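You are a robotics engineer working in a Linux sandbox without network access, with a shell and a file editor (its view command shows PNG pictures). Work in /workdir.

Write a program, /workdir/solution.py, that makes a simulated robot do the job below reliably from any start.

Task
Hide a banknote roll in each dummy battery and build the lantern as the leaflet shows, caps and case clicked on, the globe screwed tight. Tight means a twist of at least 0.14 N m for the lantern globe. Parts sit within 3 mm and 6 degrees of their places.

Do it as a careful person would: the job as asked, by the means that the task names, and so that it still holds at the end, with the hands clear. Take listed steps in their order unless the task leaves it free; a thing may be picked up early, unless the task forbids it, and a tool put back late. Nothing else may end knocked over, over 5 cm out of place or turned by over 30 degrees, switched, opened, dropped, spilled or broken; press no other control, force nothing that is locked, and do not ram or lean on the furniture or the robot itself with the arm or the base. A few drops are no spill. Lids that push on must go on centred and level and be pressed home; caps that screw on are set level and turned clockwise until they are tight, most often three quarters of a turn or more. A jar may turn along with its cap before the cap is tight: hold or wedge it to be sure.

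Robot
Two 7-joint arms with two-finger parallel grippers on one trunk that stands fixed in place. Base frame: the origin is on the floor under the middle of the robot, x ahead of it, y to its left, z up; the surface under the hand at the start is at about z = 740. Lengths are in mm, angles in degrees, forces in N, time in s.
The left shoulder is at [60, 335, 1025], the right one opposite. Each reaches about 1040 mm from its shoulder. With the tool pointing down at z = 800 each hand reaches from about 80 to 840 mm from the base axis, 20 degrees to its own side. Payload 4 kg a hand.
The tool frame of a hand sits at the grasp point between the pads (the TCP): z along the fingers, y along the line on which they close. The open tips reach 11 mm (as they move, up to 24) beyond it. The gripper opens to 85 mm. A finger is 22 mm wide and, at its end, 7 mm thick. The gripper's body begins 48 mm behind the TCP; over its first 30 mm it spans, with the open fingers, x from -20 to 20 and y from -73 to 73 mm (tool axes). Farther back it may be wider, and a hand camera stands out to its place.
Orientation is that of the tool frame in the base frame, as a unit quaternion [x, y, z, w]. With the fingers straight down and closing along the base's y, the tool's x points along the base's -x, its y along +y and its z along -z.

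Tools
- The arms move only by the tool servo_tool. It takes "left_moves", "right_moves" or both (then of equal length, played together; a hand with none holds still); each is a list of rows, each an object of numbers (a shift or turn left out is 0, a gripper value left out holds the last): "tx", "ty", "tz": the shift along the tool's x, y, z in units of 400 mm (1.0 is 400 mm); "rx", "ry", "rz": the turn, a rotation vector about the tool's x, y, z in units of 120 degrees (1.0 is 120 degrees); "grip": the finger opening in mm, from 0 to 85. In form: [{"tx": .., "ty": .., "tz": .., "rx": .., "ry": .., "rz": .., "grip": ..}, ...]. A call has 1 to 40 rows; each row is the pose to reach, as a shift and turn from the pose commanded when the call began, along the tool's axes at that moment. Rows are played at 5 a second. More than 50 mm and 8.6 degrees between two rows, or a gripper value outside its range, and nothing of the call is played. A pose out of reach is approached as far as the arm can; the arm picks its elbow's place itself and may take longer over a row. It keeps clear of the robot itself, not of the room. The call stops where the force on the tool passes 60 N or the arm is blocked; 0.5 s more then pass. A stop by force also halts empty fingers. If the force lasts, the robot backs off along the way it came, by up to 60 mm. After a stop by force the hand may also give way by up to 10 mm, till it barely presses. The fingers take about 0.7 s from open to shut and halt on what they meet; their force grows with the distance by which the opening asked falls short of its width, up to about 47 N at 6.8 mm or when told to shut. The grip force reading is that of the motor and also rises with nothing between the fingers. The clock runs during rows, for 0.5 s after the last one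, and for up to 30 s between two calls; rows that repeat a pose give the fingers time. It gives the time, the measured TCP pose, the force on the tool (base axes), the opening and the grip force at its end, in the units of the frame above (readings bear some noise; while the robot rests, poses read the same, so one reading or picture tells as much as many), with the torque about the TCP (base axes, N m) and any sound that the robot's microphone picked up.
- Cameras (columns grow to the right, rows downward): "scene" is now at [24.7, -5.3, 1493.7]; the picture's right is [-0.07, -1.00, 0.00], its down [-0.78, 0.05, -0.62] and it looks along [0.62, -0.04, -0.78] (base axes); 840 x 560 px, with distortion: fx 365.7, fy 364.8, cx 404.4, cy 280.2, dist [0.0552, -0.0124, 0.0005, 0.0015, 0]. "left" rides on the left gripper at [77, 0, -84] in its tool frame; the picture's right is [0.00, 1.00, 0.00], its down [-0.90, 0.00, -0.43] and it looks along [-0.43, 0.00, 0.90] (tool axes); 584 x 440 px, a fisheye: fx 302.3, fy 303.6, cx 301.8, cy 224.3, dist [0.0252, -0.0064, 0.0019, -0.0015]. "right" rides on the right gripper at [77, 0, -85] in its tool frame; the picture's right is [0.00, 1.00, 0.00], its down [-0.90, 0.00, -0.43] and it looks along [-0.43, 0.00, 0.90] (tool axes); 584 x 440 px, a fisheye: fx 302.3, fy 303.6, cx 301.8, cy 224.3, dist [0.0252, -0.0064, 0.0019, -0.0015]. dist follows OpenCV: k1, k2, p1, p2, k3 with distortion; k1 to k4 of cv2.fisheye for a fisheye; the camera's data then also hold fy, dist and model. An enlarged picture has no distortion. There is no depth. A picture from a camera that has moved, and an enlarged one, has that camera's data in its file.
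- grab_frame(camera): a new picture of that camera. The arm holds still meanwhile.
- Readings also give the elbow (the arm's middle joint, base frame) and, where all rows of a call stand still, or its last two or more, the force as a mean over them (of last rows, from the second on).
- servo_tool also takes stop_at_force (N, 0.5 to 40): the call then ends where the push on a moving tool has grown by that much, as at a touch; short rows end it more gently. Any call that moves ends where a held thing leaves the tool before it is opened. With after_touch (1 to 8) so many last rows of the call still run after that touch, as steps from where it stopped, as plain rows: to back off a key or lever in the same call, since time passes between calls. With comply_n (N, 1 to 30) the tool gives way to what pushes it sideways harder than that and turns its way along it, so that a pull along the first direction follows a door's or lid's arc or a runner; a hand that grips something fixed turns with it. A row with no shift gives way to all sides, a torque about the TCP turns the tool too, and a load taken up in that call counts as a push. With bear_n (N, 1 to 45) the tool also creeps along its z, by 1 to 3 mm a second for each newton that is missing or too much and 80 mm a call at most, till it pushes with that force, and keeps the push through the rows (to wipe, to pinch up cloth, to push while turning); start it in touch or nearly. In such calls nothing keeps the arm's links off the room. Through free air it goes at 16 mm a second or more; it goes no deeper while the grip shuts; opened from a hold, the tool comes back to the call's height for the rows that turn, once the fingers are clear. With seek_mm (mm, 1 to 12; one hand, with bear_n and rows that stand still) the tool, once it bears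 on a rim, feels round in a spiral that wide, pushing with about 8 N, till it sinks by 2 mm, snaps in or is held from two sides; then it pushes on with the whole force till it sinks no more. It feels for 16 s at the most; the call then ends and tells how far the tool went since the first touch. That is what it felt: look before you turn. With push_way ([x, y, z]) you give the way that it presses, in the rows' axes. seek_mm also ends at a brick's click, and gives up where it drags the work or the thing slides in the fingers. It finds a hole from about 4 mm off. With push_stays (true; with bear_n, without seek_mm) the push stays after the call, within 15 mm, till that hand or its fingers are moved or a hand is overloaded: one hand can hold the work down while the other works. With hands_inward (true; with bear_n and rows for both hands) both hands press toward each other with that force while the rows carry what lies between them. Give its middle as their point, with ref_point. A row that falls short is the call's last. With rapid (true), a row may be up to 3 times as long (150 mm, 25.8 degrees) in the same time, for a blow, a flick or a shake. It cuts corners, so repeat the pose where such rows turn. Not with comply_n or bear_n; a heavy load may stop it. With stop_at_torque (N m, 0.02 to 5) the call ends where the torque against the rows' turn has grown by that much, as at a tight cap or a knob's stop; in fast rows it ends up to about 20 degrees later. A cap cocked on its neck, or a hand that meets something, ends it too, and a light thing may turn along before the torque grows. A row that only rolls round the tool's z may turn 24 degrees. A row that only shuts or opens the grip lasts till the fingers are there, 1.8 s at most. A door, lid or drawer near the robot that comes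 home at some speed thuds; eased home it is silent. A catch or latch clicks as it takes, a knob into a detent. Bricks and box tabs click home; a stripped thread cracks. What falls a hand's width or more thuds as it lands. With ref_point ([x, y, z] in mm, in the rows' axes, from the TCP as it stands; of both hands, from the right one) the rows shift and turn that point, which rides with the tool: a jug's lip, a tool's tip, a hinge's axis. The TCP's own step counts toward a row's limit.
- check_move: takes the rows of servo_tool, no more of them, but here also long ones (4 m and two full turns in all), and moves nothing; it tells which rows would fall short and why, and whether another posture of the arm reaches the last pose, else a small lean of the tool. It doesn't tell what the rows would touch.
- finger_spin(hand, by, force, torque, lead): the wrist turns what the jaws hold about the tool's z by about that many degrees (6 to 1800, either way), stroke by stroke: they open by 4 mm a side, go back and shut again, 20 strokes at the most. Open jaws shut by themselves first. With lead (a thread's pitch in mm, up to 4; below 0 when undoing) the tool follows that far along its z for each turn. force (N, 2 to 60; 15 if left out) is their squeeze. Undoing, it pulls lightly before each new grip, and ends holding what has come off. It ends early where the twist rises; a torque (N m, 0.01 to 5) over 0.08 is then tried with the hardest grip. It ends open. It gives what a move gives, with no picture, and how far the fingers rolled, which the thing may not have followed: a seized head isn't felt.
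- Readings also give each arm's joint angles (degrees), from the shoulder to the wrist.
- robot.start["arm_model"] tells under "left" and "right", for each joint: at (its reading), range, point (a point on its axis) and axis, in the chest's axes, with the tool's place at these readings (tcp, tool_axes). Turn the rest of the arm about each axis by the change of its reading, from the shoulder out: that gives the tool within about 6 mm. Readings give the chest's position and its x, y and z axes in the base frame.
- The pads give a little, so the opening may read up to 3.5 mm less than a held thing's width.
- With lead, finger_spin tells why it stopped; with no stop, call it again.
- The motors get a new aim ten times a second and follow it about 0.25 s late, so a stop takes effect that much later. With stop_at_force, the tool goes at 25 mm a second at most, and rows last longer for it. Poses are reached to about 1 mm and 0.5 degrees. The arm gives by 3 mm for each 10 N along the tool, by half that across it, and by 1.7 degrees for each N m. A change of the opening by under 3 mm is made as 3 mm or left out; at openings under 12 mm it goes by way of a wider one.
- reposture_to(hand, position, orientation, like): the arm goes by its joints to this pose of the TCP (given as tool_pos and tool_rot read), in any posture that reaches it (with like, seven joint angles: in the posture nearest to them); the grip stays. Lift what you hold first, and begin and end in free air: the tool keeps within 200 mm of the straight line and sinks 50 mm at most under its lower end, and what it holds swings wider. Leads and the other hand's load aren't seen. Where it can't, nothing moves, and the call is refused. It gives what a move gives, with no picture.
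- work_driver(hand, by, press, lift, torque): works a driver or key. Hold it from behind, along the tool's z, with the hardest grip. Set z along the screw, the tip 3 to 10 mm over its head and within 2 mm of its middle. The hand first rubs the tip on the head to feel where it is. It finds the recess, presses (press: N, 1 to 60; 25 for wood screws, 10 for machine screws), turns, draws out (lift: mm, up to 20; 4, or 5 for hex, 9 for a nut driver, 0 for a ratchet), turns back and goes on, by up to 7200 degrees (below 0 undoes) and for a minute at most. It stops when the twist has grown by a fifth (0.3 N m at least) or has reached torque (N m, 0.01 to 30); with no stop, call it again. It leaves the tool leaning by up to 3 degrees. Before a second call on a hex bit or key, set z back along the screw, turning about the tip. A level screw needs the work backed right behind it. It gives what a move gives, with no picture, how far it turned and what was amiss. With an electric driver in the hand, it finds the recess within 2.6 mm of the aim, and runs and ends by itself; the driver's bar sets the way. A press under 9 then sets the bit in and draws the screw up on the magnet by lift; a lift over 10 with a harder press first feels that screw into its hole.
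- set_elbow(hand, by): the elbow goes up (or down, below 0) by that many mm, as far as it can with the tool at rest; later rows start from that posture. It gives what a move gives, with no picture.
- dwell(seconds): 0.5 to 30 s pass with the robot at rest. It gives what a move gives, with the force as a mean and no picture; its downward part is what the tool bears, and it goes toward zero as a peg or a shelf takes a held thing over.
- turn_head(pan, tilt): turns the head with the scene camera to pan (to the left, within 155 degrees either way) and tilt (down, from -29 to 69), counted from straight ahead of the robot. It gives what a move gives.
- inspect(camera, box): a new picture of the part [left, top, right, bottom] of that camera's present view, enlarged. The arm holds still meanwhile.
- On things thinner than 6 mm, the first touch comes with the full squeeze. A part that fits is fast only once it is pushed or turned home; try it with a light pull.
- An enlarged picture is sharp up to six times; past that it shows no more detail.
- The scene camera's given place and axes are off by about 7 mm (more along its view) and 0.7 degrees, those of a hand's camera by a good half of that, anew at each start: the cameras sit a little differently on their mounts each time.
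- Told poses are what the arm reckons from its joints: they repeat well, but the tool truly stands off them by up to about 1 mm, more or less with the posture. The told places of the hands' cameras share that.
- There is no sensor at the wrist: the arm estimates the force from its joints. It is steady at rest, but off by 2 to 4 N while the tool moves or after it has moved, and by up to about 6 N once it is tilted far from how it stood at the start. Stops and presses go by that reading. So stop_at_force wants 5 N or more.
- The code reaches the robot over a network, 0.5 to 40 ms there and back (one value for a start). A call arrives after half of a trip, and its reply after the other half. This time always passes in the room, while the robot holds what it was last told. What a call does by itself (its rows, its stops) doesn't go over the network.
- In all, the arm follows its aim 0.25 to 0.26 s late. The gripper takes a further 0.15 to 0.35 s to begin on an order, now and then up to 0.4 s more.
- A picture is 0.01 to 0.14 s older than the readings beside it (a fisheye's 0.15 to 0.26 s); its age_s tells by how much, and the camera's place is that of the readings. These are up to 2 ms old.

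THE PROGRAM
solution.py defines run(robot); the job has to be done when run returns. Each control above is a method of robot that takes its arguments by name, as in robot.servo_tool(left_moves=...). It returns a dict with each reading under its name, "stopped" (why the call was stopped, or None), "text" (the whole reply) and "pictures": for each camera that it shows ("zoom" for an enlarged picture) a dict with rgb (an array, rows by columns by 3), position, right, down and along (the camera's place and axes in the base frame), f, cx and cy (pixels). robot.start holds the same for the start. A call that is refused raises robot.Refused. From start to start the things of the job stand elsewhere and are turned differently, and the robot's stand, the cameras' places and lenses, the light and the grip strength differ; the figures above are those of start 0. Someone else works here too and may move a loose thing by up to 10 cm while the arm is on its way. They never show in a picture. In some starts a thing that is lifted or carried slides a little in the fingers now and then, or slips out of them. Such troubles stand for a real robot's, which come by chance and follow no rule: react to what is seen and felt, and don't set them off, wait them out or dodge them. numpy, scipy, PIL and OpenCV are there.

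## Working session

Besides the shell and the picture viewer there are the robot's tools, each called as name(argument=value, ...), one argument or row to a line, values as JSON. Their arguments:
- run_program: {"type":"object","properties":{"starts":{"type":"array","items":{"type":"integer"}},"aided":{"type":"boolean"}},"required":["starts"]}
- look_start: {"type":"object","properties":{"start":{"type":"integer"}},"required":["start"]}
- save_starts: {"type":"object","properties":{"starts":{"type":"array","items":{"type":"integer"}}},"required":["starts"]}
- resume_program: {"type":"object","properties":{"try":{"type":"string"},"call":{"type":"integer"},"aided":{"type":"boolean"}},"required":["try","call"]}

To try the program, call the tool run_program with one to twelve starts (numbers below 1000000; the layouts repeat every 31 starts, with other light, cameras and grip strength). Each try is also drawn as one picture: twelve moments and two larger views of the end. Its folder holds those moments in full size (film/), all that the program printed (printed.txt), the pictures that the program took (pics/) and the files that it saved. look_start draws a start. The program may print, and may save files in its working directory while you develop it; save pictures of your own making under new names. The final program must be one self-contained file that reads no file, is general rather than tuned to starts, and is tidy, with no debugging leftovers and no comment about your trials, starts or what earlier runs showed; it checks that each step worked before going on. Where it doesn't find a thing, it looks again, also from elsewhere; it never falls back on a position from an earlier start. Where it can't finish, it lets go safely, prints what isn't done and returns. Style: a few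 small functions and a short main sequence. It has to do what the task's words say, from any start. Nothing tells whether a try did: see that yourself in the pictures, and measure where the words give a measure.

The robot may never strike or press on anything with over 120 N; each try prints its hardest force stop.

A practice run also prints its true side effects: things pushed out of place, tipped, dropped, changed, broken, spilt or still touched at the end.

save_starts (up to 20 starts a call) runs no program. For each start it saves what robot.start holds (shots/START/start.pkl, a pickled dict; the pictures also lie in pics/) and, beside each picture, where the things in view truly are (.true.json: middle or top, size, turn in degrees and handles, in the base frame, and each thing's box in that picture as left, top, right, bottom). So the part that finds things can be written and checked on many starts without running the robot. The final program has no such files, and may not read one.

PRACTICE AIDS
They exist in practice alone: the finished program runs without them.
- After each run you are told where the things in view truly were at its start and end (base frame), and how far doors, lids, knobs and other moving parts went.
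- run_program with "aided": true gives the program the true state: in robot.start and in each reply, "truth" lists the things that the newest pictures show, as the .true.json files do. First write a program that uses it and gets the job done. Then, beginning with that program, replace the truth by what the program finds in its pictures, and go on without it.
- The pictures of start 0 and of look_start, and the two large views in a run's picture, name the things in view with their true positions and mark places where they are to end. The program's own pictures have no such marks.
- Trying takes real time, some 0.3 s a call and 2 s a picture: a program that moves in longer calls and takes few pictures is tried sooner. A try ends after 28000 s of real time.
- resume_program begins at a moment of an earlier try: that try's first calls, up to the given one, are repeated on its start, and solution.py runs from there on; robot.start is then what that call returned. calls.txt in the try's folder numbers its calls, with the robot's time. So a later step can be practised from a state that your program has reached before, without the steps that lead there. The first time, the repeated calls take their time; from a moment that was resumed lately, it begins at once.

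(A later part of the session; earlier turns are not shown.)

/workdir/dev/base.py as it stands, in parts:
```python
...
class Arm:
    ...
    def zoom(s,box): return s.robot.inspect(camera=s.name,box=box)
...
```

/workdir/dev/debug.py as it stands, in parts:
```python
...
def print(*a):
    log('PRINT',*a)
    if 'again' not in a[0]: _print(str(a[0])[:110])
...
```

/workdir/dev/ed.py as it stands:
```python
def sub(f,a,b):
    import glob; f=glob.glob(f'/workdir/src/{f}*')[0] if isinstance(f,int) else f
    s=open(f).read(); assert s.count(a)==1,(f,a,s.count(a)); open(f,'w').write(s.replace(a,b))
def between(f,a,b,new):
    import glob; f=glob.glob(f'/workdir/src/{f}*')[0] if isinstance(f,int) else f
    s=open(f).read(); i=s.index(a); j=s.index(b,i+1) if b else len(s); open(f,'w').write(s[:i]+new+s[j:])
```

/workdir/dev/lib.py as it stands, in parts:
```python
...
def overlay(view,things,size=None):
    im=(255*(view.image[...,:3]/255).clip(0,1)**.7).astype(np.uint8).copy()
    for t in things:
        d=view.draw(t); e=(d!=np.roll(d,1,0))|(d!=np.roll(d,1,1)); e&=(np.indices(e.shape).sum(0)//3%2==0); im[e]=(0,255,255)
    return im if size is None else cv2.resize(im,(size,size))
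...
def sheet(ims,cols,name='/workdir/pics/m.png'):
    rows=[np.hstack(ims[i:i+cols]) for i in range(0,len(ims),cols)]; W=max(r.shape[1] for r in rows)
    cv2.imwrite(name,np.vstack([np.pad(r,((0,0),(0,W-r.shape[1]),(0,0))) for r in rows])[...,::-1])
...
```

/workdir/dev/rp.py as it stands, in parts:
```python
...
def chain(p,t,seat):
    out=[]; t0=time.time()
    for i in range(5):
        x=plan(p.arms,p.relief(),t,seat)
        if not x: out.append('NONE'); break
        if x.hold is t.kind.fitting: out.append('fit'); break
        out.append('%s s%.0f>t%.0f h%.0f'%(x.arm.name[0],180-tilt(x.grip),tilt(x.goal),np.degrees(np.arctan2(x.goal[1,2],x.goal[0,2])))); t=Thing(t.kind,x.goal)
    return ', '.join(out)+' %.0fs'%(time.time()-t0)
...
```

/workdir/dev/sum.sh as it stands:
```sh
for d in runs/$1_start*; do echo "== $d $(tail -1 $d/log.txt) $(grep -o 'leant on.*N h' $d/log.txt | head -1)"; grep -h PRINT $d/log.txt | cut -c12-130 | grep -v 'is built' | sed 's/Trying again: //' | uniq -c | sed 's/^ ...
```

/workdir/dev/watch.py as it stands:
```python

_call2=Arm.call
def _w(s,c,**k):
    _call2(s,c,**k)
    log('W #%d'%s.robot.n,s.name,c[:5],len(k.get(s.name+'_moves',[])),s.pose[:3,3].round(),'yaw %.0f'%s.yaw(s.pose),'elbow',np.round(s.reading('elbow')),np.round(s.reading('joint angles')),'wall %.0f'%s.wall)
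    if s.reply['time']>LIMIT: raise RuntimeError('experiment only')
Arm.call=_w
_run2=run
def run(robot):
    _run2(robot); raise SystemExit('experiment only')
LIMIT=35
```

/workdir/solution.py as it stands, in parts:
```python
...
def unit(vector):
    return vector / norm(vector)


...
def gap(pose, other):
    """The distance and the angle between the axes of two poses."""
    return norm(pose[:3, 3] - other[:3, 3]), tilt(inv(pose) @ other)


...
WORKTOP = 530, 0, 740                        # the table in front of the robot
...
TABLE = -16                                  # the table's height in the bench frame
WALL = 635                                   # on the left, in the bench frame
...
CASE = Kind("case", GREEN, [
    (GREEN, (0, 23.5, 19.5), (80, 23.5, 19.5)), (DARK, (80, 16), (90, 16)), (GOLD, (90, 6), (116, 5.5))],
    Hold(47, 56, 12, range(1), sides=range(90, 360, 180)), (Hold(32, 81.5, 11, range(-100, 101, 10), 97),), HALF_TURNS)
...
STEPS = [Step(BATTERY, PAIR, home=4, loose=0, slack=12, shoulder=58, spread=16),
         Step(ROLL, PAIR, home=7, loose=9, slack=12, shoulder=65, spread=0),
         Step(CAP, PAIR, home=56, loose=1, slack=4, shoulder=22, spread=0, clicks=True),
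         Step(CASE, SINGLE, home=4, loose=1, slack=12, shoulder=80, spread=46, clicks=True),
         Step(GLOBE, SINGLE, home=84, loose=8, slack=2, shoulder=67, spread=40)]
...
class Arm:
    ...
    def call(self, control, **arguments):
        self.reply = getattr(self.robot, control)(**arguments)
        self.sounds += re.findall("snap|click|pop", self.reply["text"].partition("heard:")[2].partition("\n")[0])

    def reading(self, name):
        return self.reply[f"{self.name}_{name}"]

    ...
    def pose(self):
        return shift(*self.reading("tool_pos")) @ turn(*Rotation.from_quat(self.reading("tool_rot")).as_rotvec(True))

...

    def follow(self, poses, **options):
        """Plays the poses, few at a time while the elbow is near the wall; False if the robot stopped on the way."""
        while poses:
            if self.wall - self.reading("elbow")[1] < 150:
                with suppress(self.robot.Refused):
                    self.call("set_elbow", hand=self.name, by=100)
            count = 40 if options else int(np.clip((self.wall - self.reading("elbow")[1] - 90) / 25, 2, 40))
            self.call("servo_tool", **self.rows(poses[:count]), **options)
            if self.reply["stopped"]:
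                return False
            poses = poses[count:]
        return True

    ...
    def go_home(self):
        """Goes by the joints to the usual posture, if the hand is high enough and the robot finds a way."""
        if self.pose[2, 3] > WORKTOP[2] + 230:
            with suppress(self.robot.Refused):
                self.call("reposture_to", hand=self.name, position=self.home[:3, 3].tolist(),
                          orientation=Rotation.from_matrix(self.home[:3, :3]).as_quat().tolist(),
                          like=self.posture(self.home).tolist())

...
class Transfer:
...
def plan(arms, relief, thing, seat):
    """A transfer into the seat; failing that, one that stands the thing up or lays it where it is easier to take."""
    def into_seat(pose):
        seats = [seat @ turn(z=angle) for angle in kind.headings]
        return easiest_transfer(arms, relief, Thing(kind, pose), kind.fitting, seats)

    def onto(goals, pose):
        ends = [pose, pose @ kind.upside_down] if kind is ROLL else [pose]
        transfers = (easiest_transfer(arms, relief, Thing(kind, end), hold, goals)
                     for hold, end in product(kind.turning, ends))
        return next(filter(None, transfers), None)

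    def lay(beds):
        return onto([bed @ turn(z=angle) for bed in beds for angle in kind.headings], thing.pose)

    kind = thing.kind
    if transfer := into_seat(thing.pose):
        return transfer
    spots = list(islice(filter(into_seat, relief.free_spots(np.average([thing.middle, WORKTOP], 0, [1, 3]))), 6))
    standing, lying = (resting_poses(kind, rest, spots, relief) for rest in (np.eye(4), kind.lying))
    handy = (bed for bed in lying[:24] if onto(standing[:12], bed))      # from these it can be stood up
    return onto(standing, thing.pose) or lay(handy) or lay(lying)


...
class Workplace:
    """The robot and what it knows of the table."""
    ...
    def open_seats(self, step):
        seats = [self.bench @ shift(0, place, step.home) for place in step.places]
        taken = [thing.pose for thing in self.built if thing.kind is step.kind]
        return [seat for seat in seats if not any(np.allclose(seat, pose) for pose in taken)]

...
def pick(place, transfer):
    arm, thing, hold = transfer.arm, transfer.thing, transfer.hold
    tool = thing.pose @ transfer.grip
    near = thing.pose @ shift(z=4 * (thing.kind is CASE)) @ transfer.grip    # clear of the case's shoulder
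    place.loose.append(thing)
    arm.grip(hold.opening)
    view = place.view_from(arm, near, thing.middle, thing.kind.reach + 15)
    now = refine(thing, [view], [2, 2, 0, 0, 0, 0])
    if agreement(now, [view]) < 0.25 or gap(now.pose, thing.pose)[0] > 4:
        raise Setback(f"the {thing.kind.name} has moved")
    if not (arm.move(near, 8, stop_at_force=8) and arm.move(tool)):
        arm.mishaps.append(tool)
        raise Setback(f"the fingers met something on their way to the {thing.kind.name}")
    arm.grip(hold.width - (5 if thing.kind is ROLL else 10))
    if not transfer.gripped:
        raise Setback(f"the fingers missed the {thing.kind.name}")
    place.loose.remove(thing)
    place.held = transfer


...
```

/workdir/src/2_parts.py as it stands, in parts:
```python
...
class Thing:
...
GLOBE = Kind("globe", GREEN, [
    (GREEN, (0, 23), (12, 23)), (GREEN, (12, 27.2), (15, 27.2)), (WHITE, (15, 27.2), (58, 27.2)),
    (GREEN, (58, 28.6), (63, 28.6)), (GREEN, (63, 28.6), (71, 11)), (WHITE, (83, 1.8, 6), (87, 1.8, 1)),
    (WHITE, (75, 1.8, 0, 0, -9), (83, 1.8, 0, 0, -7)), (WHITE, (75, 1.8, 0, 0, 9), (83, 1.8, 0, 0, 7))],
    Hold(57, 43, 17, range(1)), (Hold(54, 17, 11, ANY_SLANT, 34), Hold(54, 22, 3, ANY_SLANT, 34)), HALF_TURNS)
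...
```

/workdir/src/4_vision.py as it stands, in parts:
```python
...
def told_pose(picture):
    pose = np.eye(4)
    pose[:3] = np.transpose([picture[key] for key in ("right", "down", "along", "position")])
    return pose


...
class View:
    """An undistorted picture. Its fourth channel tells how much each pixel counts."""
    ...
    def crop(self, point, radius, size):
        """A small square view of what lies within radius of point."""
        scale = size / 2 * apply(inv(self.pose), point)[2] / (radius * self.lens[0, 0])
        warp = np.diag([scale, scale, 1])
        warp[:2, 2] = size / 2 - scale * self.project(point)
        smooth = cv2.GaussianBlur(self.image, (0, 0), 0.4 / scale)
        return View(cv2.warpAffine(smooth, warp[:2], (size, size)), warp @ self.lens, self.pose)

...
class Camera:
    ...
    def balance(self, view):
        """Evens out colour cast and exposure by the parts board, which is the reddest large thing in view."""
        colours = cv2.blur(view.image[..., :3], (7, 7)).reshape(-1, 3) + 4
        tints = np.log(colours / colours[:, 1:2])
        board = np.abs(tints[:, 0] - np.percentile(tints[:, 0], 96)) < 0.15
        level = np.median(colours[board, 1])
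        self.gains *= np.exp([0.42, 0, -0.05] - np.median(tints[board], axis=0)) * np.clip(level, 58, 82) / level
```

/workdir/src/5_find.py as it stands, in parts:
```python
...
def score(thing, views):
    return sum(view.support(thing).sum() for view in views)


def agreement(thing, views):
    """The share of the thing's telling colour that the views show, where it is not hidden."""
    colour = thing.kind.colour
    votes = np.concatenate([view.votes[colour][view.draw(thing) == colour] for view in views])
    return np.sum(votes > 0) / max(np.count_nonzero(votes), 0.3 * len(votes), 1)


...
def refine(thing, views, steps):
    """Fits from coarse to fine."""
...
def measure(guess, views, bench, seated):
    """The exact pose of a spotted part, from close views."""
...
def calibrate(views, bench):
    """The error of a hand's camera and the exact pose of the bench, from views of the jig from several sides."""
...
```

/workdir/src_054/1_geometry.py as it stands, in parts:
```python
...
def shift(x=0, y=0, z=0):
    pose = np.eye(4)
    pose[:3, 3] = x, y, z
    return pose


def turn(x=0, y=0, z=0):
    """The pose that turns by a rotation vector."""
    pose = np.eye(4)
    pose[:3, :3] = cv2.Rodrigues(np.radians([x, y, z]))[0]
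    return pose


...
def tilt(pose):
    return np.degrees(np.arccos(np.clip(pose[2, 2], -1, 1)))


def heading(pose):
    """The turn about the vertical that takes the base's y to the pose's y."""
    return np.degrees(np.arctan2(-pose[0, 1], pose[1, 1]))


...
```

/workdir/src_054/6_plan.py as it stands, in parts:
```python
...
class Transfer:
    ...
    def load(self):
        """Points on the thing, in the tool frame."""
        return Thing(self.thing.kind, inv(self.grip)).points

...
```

```bash
cd /workdir && grep -l 'hardest press' runs/*/log.txt | tr '\n' ' '; python3 - <<'E'
import cv2,json,numpy as np,glob
for d,P,sel in (('057_start10024',[545,-120,790],slice(-22,-14)),('057_start5024',[500,-60,780],slice(-8,None))):
    ims=[]
    for f in sorted(glob.glob(f'runs/{d}/pics/*zoom.png'),key=lambda f:int(f.split('/')[-1].split('_')[0])):
        j=json.load(open(f[:-3]+'json'))
        if j['position'][2]<1400: continue
        im=cv2.imread(f); q=np.array(P)-j['position']; z=q@j['along']; u=j['cx']+j['f']*(q@j['right'])/z; v=j['cy']+j['f']*(q@j['down'])/z
        k=80/(j['f']*140/z); c=cv2.warpAffine(im,np.array([[k,0,80-k*u],[0,k,80-k*v]]),(160,160)); cv2.putText(c,f.split('/')[-1].split('_')[0],(3,14),0,.45,(0,255,255)); ims.append(c)
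    globals().setdefault('rows',[]).append(np.hstack(ims[sel]))
cv2.imwrite('pics/m.png',np.vstack(rows))
E
```

```text
runs/019_start2/log.txt runs/025_start7/log.txt runs/058_start7012/log.txt 
```

View /workdir/pics/m.png

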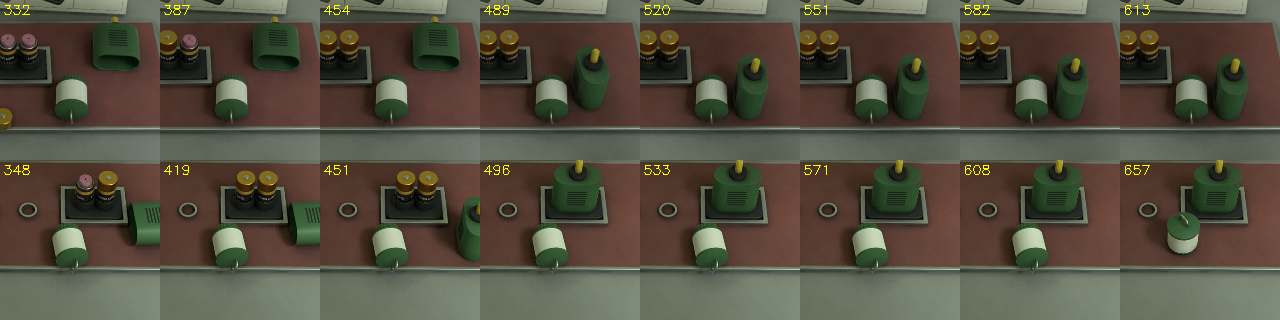

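```bash
cd /workdir && cat > dev/off.py <<'E'
exec(open('/workdir/dev/lib.py').read())
import json
num=lambda f:int(f.split('/')[-1].split('_')[0])
def V(f,g=1,e=np.eye(4)):
    j=json.load(open(f[:-3]+'json')); im=cv2.imread(f)[...,::-1]
    return View(np.insert(im*g,3,1,axis=2).astype(np.float32),np.array([[j['f'],0,j['cx']],[0,j['f'],j['cy']],[0,0,1]]),told_pose(j)@e)
def handpics(run): return [f for f in sorted(glob.glob(f'runs/{run}/pics/*zoom.png'),key=num) if json.load(open(f[:-3]+'json'))['position'][2]<1400]
def cal(F,bench):
    c=Camera.__new__(Camera); c.gains=np.ones(3); c.balance(V(F[0],c.gains))
    e,b=calibrate([V(f,c.gains) for f in F[1:7]],bench); return c.gains,e,b
E
cat > /tmp/c.py <<'E'
exec(open('/workdir/dev/off.py').read())
F=handpics('057_start5024'); C=[cal(F[i:i+7],shift(608,-100,756)) for i in (0,7)]; b=C[0][2]
G=[f for f in F if 496<num(f)<657]; print([num(f) for f in G]); ims=[]
for k in (0,12):
    for c in C:
        W=[V(f,*c[:2]) for f in G[k:k+3]]; g=Thing(GLOBE,shift(487,-39,748)@turn(z=188)@GLOBE.lying); t=measure(g,W,b,[]); print(t.middle,tilt(t.pose),heading(t.pose),score(t,W))
        for c2 in C:
            v=V(G[k+3],*c2[:2]); n=refine(t,[v],[2,2,0,0,0,0]); print('   ',n.middle-t.middle,agreement(n,[v]),score(t,[v]),score(n,[v]))
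            if c2 is c: ims.append(overlay(v.crop(t.middle,65,250),[n]))
sheet(ims,4)
E
python3 /tmp/c.py
```

```text
[501, 505, 509, 523, 539, 543, 547, 560, 576, 580, 584, 598, 613, 617, 621, 635]
[493.22 -52.72 776.6 ] 90.0 -170.5751894535751 55086.484
    [-5.49  0.39  0.  ] 0.9354650379485338 29323.174 35862.617
    [-5.2  -0.47  0.  ] 0.9270032809988329 30267.547 35837.54
[491.26 -51.24 776.6 ] 90.0 -170.4670820446289 55285.734
    [-3.87 -1.31  0.  ] 0.9330283418879715 31523.559 35943.543
    [-3.37 -1.71  0.  ] 0.9257321255826224 31888.871 35745.582
[492.81 -52.29 776.6 ] 90.0 -170.88940528443544 53944.22
    [-4.51  0.01  0.  ] 0.9388577674545703 30481.941 35857.688
    [-4.28 -0.61  0.  ] 0.930039958032904 31331.613 35782.62
[490.89 -50.96 776.6 ] 90.0 -170.60927116431472 54103.805
    [-2.68 -1.14  0.  ] 0.938001956635497 32444.463 35775.54
    [-2.75 -1.74  0.  ] 0.9250748586004214 32373.707 35556.688
```

View /workdir/pics/m.png

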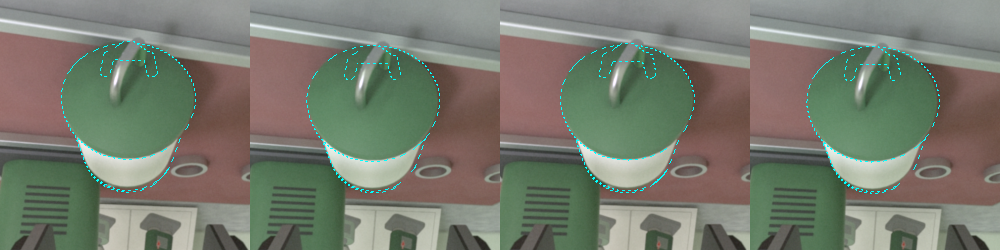

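```bash
cd /workdir && python3 - <<'E'
exec(open('dev/ed.py').read())
sub(8,'''    if agreement(now, [view]) < 0.25 or gap(now.pose, thing.pose)[0] > 4:
''','''    across_view = norm(np.cross(now.middle - thing.middle, unit(view.pose[:3, 3] - thing.middle)))
    if agreement(now, [view]) < 0.25 or across_view > 3.5:
''')
sub(6,'''    handy = (bed''','''    if kind is CASE:                                                      # the fingers need room at its flat sides
        standing = [pose for pose in standing if into_seat(pose @ shift(x=5)) and into_seat(pose @ shift(x=-5))]
    handy = (bed''')
sub(3,'''    def follow(self, poses, **options):''','''    def mind_wall(self):
        """Raises the elbow if it is near the wall; gives the distance that it has then."""
        if self.wall - self.reading("elbow")[1] < 150:
            with suppress(self.robot.Refused):
                self.call("set_elbow", hand=self.name, by=200)
        return self.wall - self.reading("elbow")[1]

    def follow(self, poses, **options):''')
sub(3,'''            if self.wall - self.reading("elbow")[1] < 150:
                with suppress(self.robot.Refused):
                    self.call("set_elbow", hand=self.name, by=100)
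            count = 40 if options else int(np.clip((self.wall - self.reading("elbow")[1] - 90) / 25, 2, 40))
''','''            room = self.mind_wall()
            count = 40 if options else int(np.clip((room - 90) / 25, 2, 40))
''')
sub(3,'''        if self.pose[2, 3] > WORKTOP[2] + 230:
''','''        if self.pose[2, 3] > WORKTOP[2] + 230:
            self.mind_wall()
''')
E
awk 'length>120' src/*.py; cat > /tmp/d.py <<'E'
__name__='__x__'
exec(open('/workdir/dev/rp.py').read())
p=Workplace(Fake); p.bench=shift(608,0,756); p.leaflet=p.bench@shift(170,-22,TABLE)
for a in p.arms: a.wall=WALL
for s in STEPS[:3]: p.built+=[Thing(s.kind,q) for q in p.open_seats(s)]
p.loose=[Thing(GLOBE,shift(508,-93,748)@turn(z=176)@GLOBE.lying)]
seat=shift(z=1)@p.open_seats(STEPS[3])[0]
for t in Thing(CASE,shift(656,-188,748)@turn(z=-5)@CASE.lying),Thing(CASE,shift(529,-160,748)@turn(z=89)): print(chain(p,t,seat))
E
python3 /tmp/d.py; grep -n -i 'set_elbow' runs/0[12]*/log.txt | head -3 | cut -c1-200; cat src/*.py dev/debug.py dev/watch.py > solution.py; echo "LIMIT=22" >> solution.py
```

```text
r s90>t0 h0, fit 1s
r s0>t0 h0, fit 1s
runs/027_start10/log.txt:1:  18    #19 set_elbow [130.0, 389.0, 1436.0] left hand out of reach, approached as far as the arm can: row 1
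runs/027_start10/log.txt:2:  25    #21 set_elbow [119.9, 348.9, 1440.9] left hand out of reach, approached as far as the arm can: row 1
runs/027_start10/log.txt:57: 685    #463 set_elbow [431.8, 303.0, 1219.0] left hand out of reach, approached as far as the arm can: row 1
```

run_program(
  starts=[7012,74],
  aided=true,
)

```text
start 7012: the program crashed; ended at 22 s after 7 calls; force stops 0; side effects: none; picture: runs/059_start7012/film.png
truly, at the start (base frame, mm): dummy battery middle [741.0, 68.0, 777.0], turned 59.0 degrees; pink banknote roll middle [760.0, -111.0, 780.0], turned -117.0 degrees; dummy battery middle [682.0, 53.0, 777.0], turned 148.0 degrees; pink banknote roll middle [666.0, 123.0, 780.0], turned -72.0 degrees; battery cap middle [648.0, 206.0, 759.0], turned 113.0 degrees; battery cap middle [509.0, 148.0, 756.0], turned -111.0 degrees; lantern case middle [638.0, -162.0, 771.0], turned 112.0 degrees; lantern globe middle [581.0, -284.0, 776.0], turned 8.0 degrees; lantern foot middle [658.0, -50.0, 765.0], turned -90.0 degrees; red parts board middle [648.0, -50.0, 748.0], turned -90.0 degrees
truly, at the end (base frame, mm): dummy battery middle [741.0, 68.0, 777.0], turned 59.0 degrees; pink banknote roll middle [760.0, -111.0, 780.0], turned -117.0 degrees; dummy battery middle [682.0, 53.0, 777.0], turned 148.0 degrees; pink banknote roll middle [666.0, 123.0, 780.0], turned -72.0 degrees; battery cap middle [648.0, 206.0, 759.0], turned 113.0 degrees; battery cap middle [509.0, 148.0, 756.0], turned -111.0 degrees; lantern case middle [638.0, -162.0, 771.0], turned 112.0 degrees; lantern globe middle [581.0, -284.0, 776.0], turned 8.0 degrees
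)
                              ^^^^^^^^^^^^^^^^^^^^^^^^^^^^^^^^^^^^^
RuntimeError: experiment only

experiment only

start 74: the program crashed; ended at 27 s after 15 calls; force stops 0; side effects: none; picture: runs/059_start74/film.png
truly, at the start (base frame, mm): dummy battery middle [711.0, 97.0, 777.0], turned -21.0 degrees; pink banknote roll middle [619.0, 203.0, 780.0], turned -99.0 degrees; dummy battery middle [696.0, 243.0, 777.0], turned 150.0 degrees; pink banknote roll middle [593.0, 250.0, 780.0], turned -90.0 degrees; battery cap middle [469.0, -37.0, 759.0], turned 105.0 degrees; battery cap middle [526.0, -67.0, 759.0], turned 175.0 degrees; lantern case middle [566.0, -137.0, 771.0], turned 124.0 degrees; lantern globe middle [486.0, 33.0, 776.0], turned 124.0 degrees; lantern foot middle [608.0, 50.0, 765.0], turned -90.0 degrees; red parts board middle [598.0, 50.0, 748.0], turned -90.0 degrees
truly, at the end (base frame, mm): dummy battery middle [711.0, 97.0, 777.0], turned -21.0 degrees; pink banknote roll middle [619.0, 203.0, 780.0], turned -99.0 degrees; dummy battery middle [696.0, 243.0, 777.0], turned 150.0 degrees; pink banknote roll middle [593.0, 250.0, 780.0], turned -90.0 degrees; battery cap middle [469.0, -37.0, 759.0], turned 105.0 degrees; battery cap middle [526.0, -67.0, 759.0], turned 175.0 degrees; lantern case middle [566.0, -137.0, 771.0], turned 124.0 degrees; lantern globe middle [486.0, 33.0, 776.0], turned 124.0 degrees; lantern foot middle [608.0, 50.0, 765.0], turned -90.0 degrees; red parts board middle [598.0, 50.0, 748.0], turned -90.0 degrees
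)
                              ^^^^^^^^^^^^^^^^^^^^^^^^^^^^^^^^^^^^^
RuntimeError: experiment only

experiment only
```

```bash
cd /workdir && cp final_057.py solution.py; for s in 7012 74; do head -11 runs/059_start$s/log.txt | sed 's/  */ /g' | cut -c1-170; done; grep -c 'hardest press' runs/059*/log.txt
```

```text
 0 #3 set_elbow [189.0, 347.0, 1424.9] left hand out of reach, approached as far as the arm can: row 1
 3 W #3 left set_e 0 [ 481. 254. 1043.] yaw 0 elbow [ 189. 347. 1425.] [165. -18. 149. 88. 9. 76. 164.] wall 500
 13 W #4 left repos 0 [ 430. 300. 1120.] yaw 145 elbow [ 137. 413. 1430.] [-43. 16. -64. 83. 15. 90. 15.] wall 500
 20 W #5 right repos 0 [ 430. -360. 1120.] yaw 215 elbow [ 121. -423. 1431.] [-52. 16. -63. 83. 14. 89. 25.] wall 500
 20 #6 set_elbow [129.9, 392.1, 1435.0] left hand out of reach, approached as far as the arm can: row 1
 21 W #6 left set_e 0 [ 430. 300. 1120.] yaw 145 elbow [ 130. 392. 1435.] [-37. 14. -53. 83. 11. 89. 19.] wall 500
 22 W #7 left repos 0 [ 430. 300. 1120.] yaw 145 elbow [ 137. 413. 1430.] [-43. 16. -64. 83. 15. 90. 15.] wall 500
 22 Traceback (most recent call last):
 File "solution.py", line 1337, in run
 try: _run(Spy(robot))
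 ~~~~^^^^^^^^^^^^
 0 #3 set_elbow [194.2, 377.0, 1421.0] left hand out of reach, approached as far as the arm can: row 1
 3 W #3 left set_e 0 [ 473. 268. 1013.] yaw 0 elbow [ 194. 377. 1421.] [154. -20. 137. 94. 14. 72. 160.] wall 500
 12 W #4 left repos 0 [ 430. 300. 1120.] yaw 145 elbow [ 136. 412. 1431.] [-43. 16. -63. 83. 14. 89. 16.] wall 500
 19 W #5 right repos 0 [ 430. -360. 1120.] yaw 215 elbow [ 122. -424. 1430.] [-52. 16. -64. 83. 14. 89. 25.] wall 500
 19 #6 set_elbow [129.1, 390.0, 1436.0] left hand out of reach, approached as far as the arm can: row 1
 20 W #6 left set_e 0 [ 430. 300. 1120.] yaw 145 elbow [ 129. 390. 1436.] [-36. 13. -52. 83. 10. 89. 19.] wall 500
 21 W #7 left repos 0 [ 430. 300. 1120.] yaw 145 elbow [ 137. 414. 1430.] [-43. 16. -64. 83. 15. 90. 15.] wall 500
 22 W #8 right repos 0 [ 430. -360. 1120.] yaw 215 elbow [ 122. -424. 1430.] [-52. 16. -64. 83. 14. 89. 25.] wall 500
 27 W #15 left servo 7 [ 477. 248. 1058.] yaw 122 elbow [ 226. 431. 1398.] [-29. 28. -64. 83. 25. 84. 24.] wall 687
 27 Traceback (most recent call last):
 File "solution.py", line 1337, in run
runs/059_start7012/log.txt:0
runs/059_start74/log.txt:0
```

```bash
cd /workdir; cat src/*.py dev/debug.py > solution.py; sed -i "s/grep -o 'leant on.\*N h'/grep -o 'hardest press.*N'/" dev/sum.sh; python3 -c "
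import random; random.seed(5); print([31*random.randrange(100,30000)+l for l in (1,9,13,18,19,21,23,24,26,30)])"
```

```text
[635842, 262579, 756599, 367306, 810855, 704465, 857917, 754688, 665441, 541538]
```

```bash
cd /workdir && ls && wc -l src/*.py && cat dev/sum.sh
```

```text
dev
final_055.py
final_057.py
mont.py
pics
runs
shots
solution.py
src
src_041
src_045
src_054
start0
truthtab.py
043 (drop harness) 69, 78 both built with lookahead planner
044: 6/6 built (normal practice with new planner)
045: FINAL build unaided 188 ok (old layout)
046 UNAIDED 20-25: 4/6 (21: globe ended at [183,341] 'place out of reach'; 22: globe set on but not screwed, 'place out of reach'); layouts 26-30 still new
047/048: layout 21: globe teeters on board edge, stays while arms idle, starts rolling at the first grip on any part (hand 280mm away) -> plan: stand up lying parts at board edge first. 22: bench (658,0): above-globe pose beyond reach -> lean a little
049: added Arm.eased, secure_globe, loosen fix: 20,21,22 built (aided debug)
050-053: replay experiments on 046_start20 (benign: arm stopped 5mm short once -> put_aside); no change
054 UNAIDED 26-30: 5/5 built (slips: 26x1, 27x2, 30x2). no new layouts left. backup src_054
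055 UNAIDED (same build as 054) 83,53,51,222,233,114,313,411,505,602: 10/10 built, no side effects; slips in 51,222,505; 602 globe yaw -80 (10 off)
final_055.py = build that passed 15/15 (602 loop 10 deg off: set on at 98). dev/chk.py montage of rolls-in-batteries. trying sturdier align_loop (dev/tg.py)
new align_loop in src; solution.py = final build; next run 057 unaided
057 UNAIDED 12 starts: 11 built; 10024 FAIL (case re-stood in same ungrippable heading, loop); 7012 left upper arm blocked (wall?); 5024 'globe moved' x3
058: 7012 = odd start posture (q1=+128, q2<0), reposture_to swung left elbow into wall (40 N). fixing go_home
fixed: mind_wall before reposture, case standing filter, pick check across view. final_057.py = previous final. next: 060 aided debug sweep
   81 src/1_geometry.py
  135 src/2_parts.py
  151 src/3_arm.py
  134 src/4_vision.py
  217 src/5_find.py
  165 src/6_plan.py
  170 src/7_cell.py
  229 src/8_job.py
 1282 total
for d in runs/$1_start*; do echo "== $d $(tail -1 $d/log.txt) $(grep -o 'hardest press.*N' $d/log.txt | head -1)"; grep -h PRINT $d/log.txt | cut -c12-130 | grep -v 'is built' | sed 's/Trying again: //' | uniq -c | sed 's/^ *//' | tr '\n' ' '; echo; done
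```

```bash
cd /workdir && cat src/*.py dev/debug.py > solution.py && python3 -c "import ast;ast.parse(open('solution.py').read())" && ls runs | tail -5
```

```text
057_start8005
057_start9000
058_start7012
059_start7012
059_start74
```

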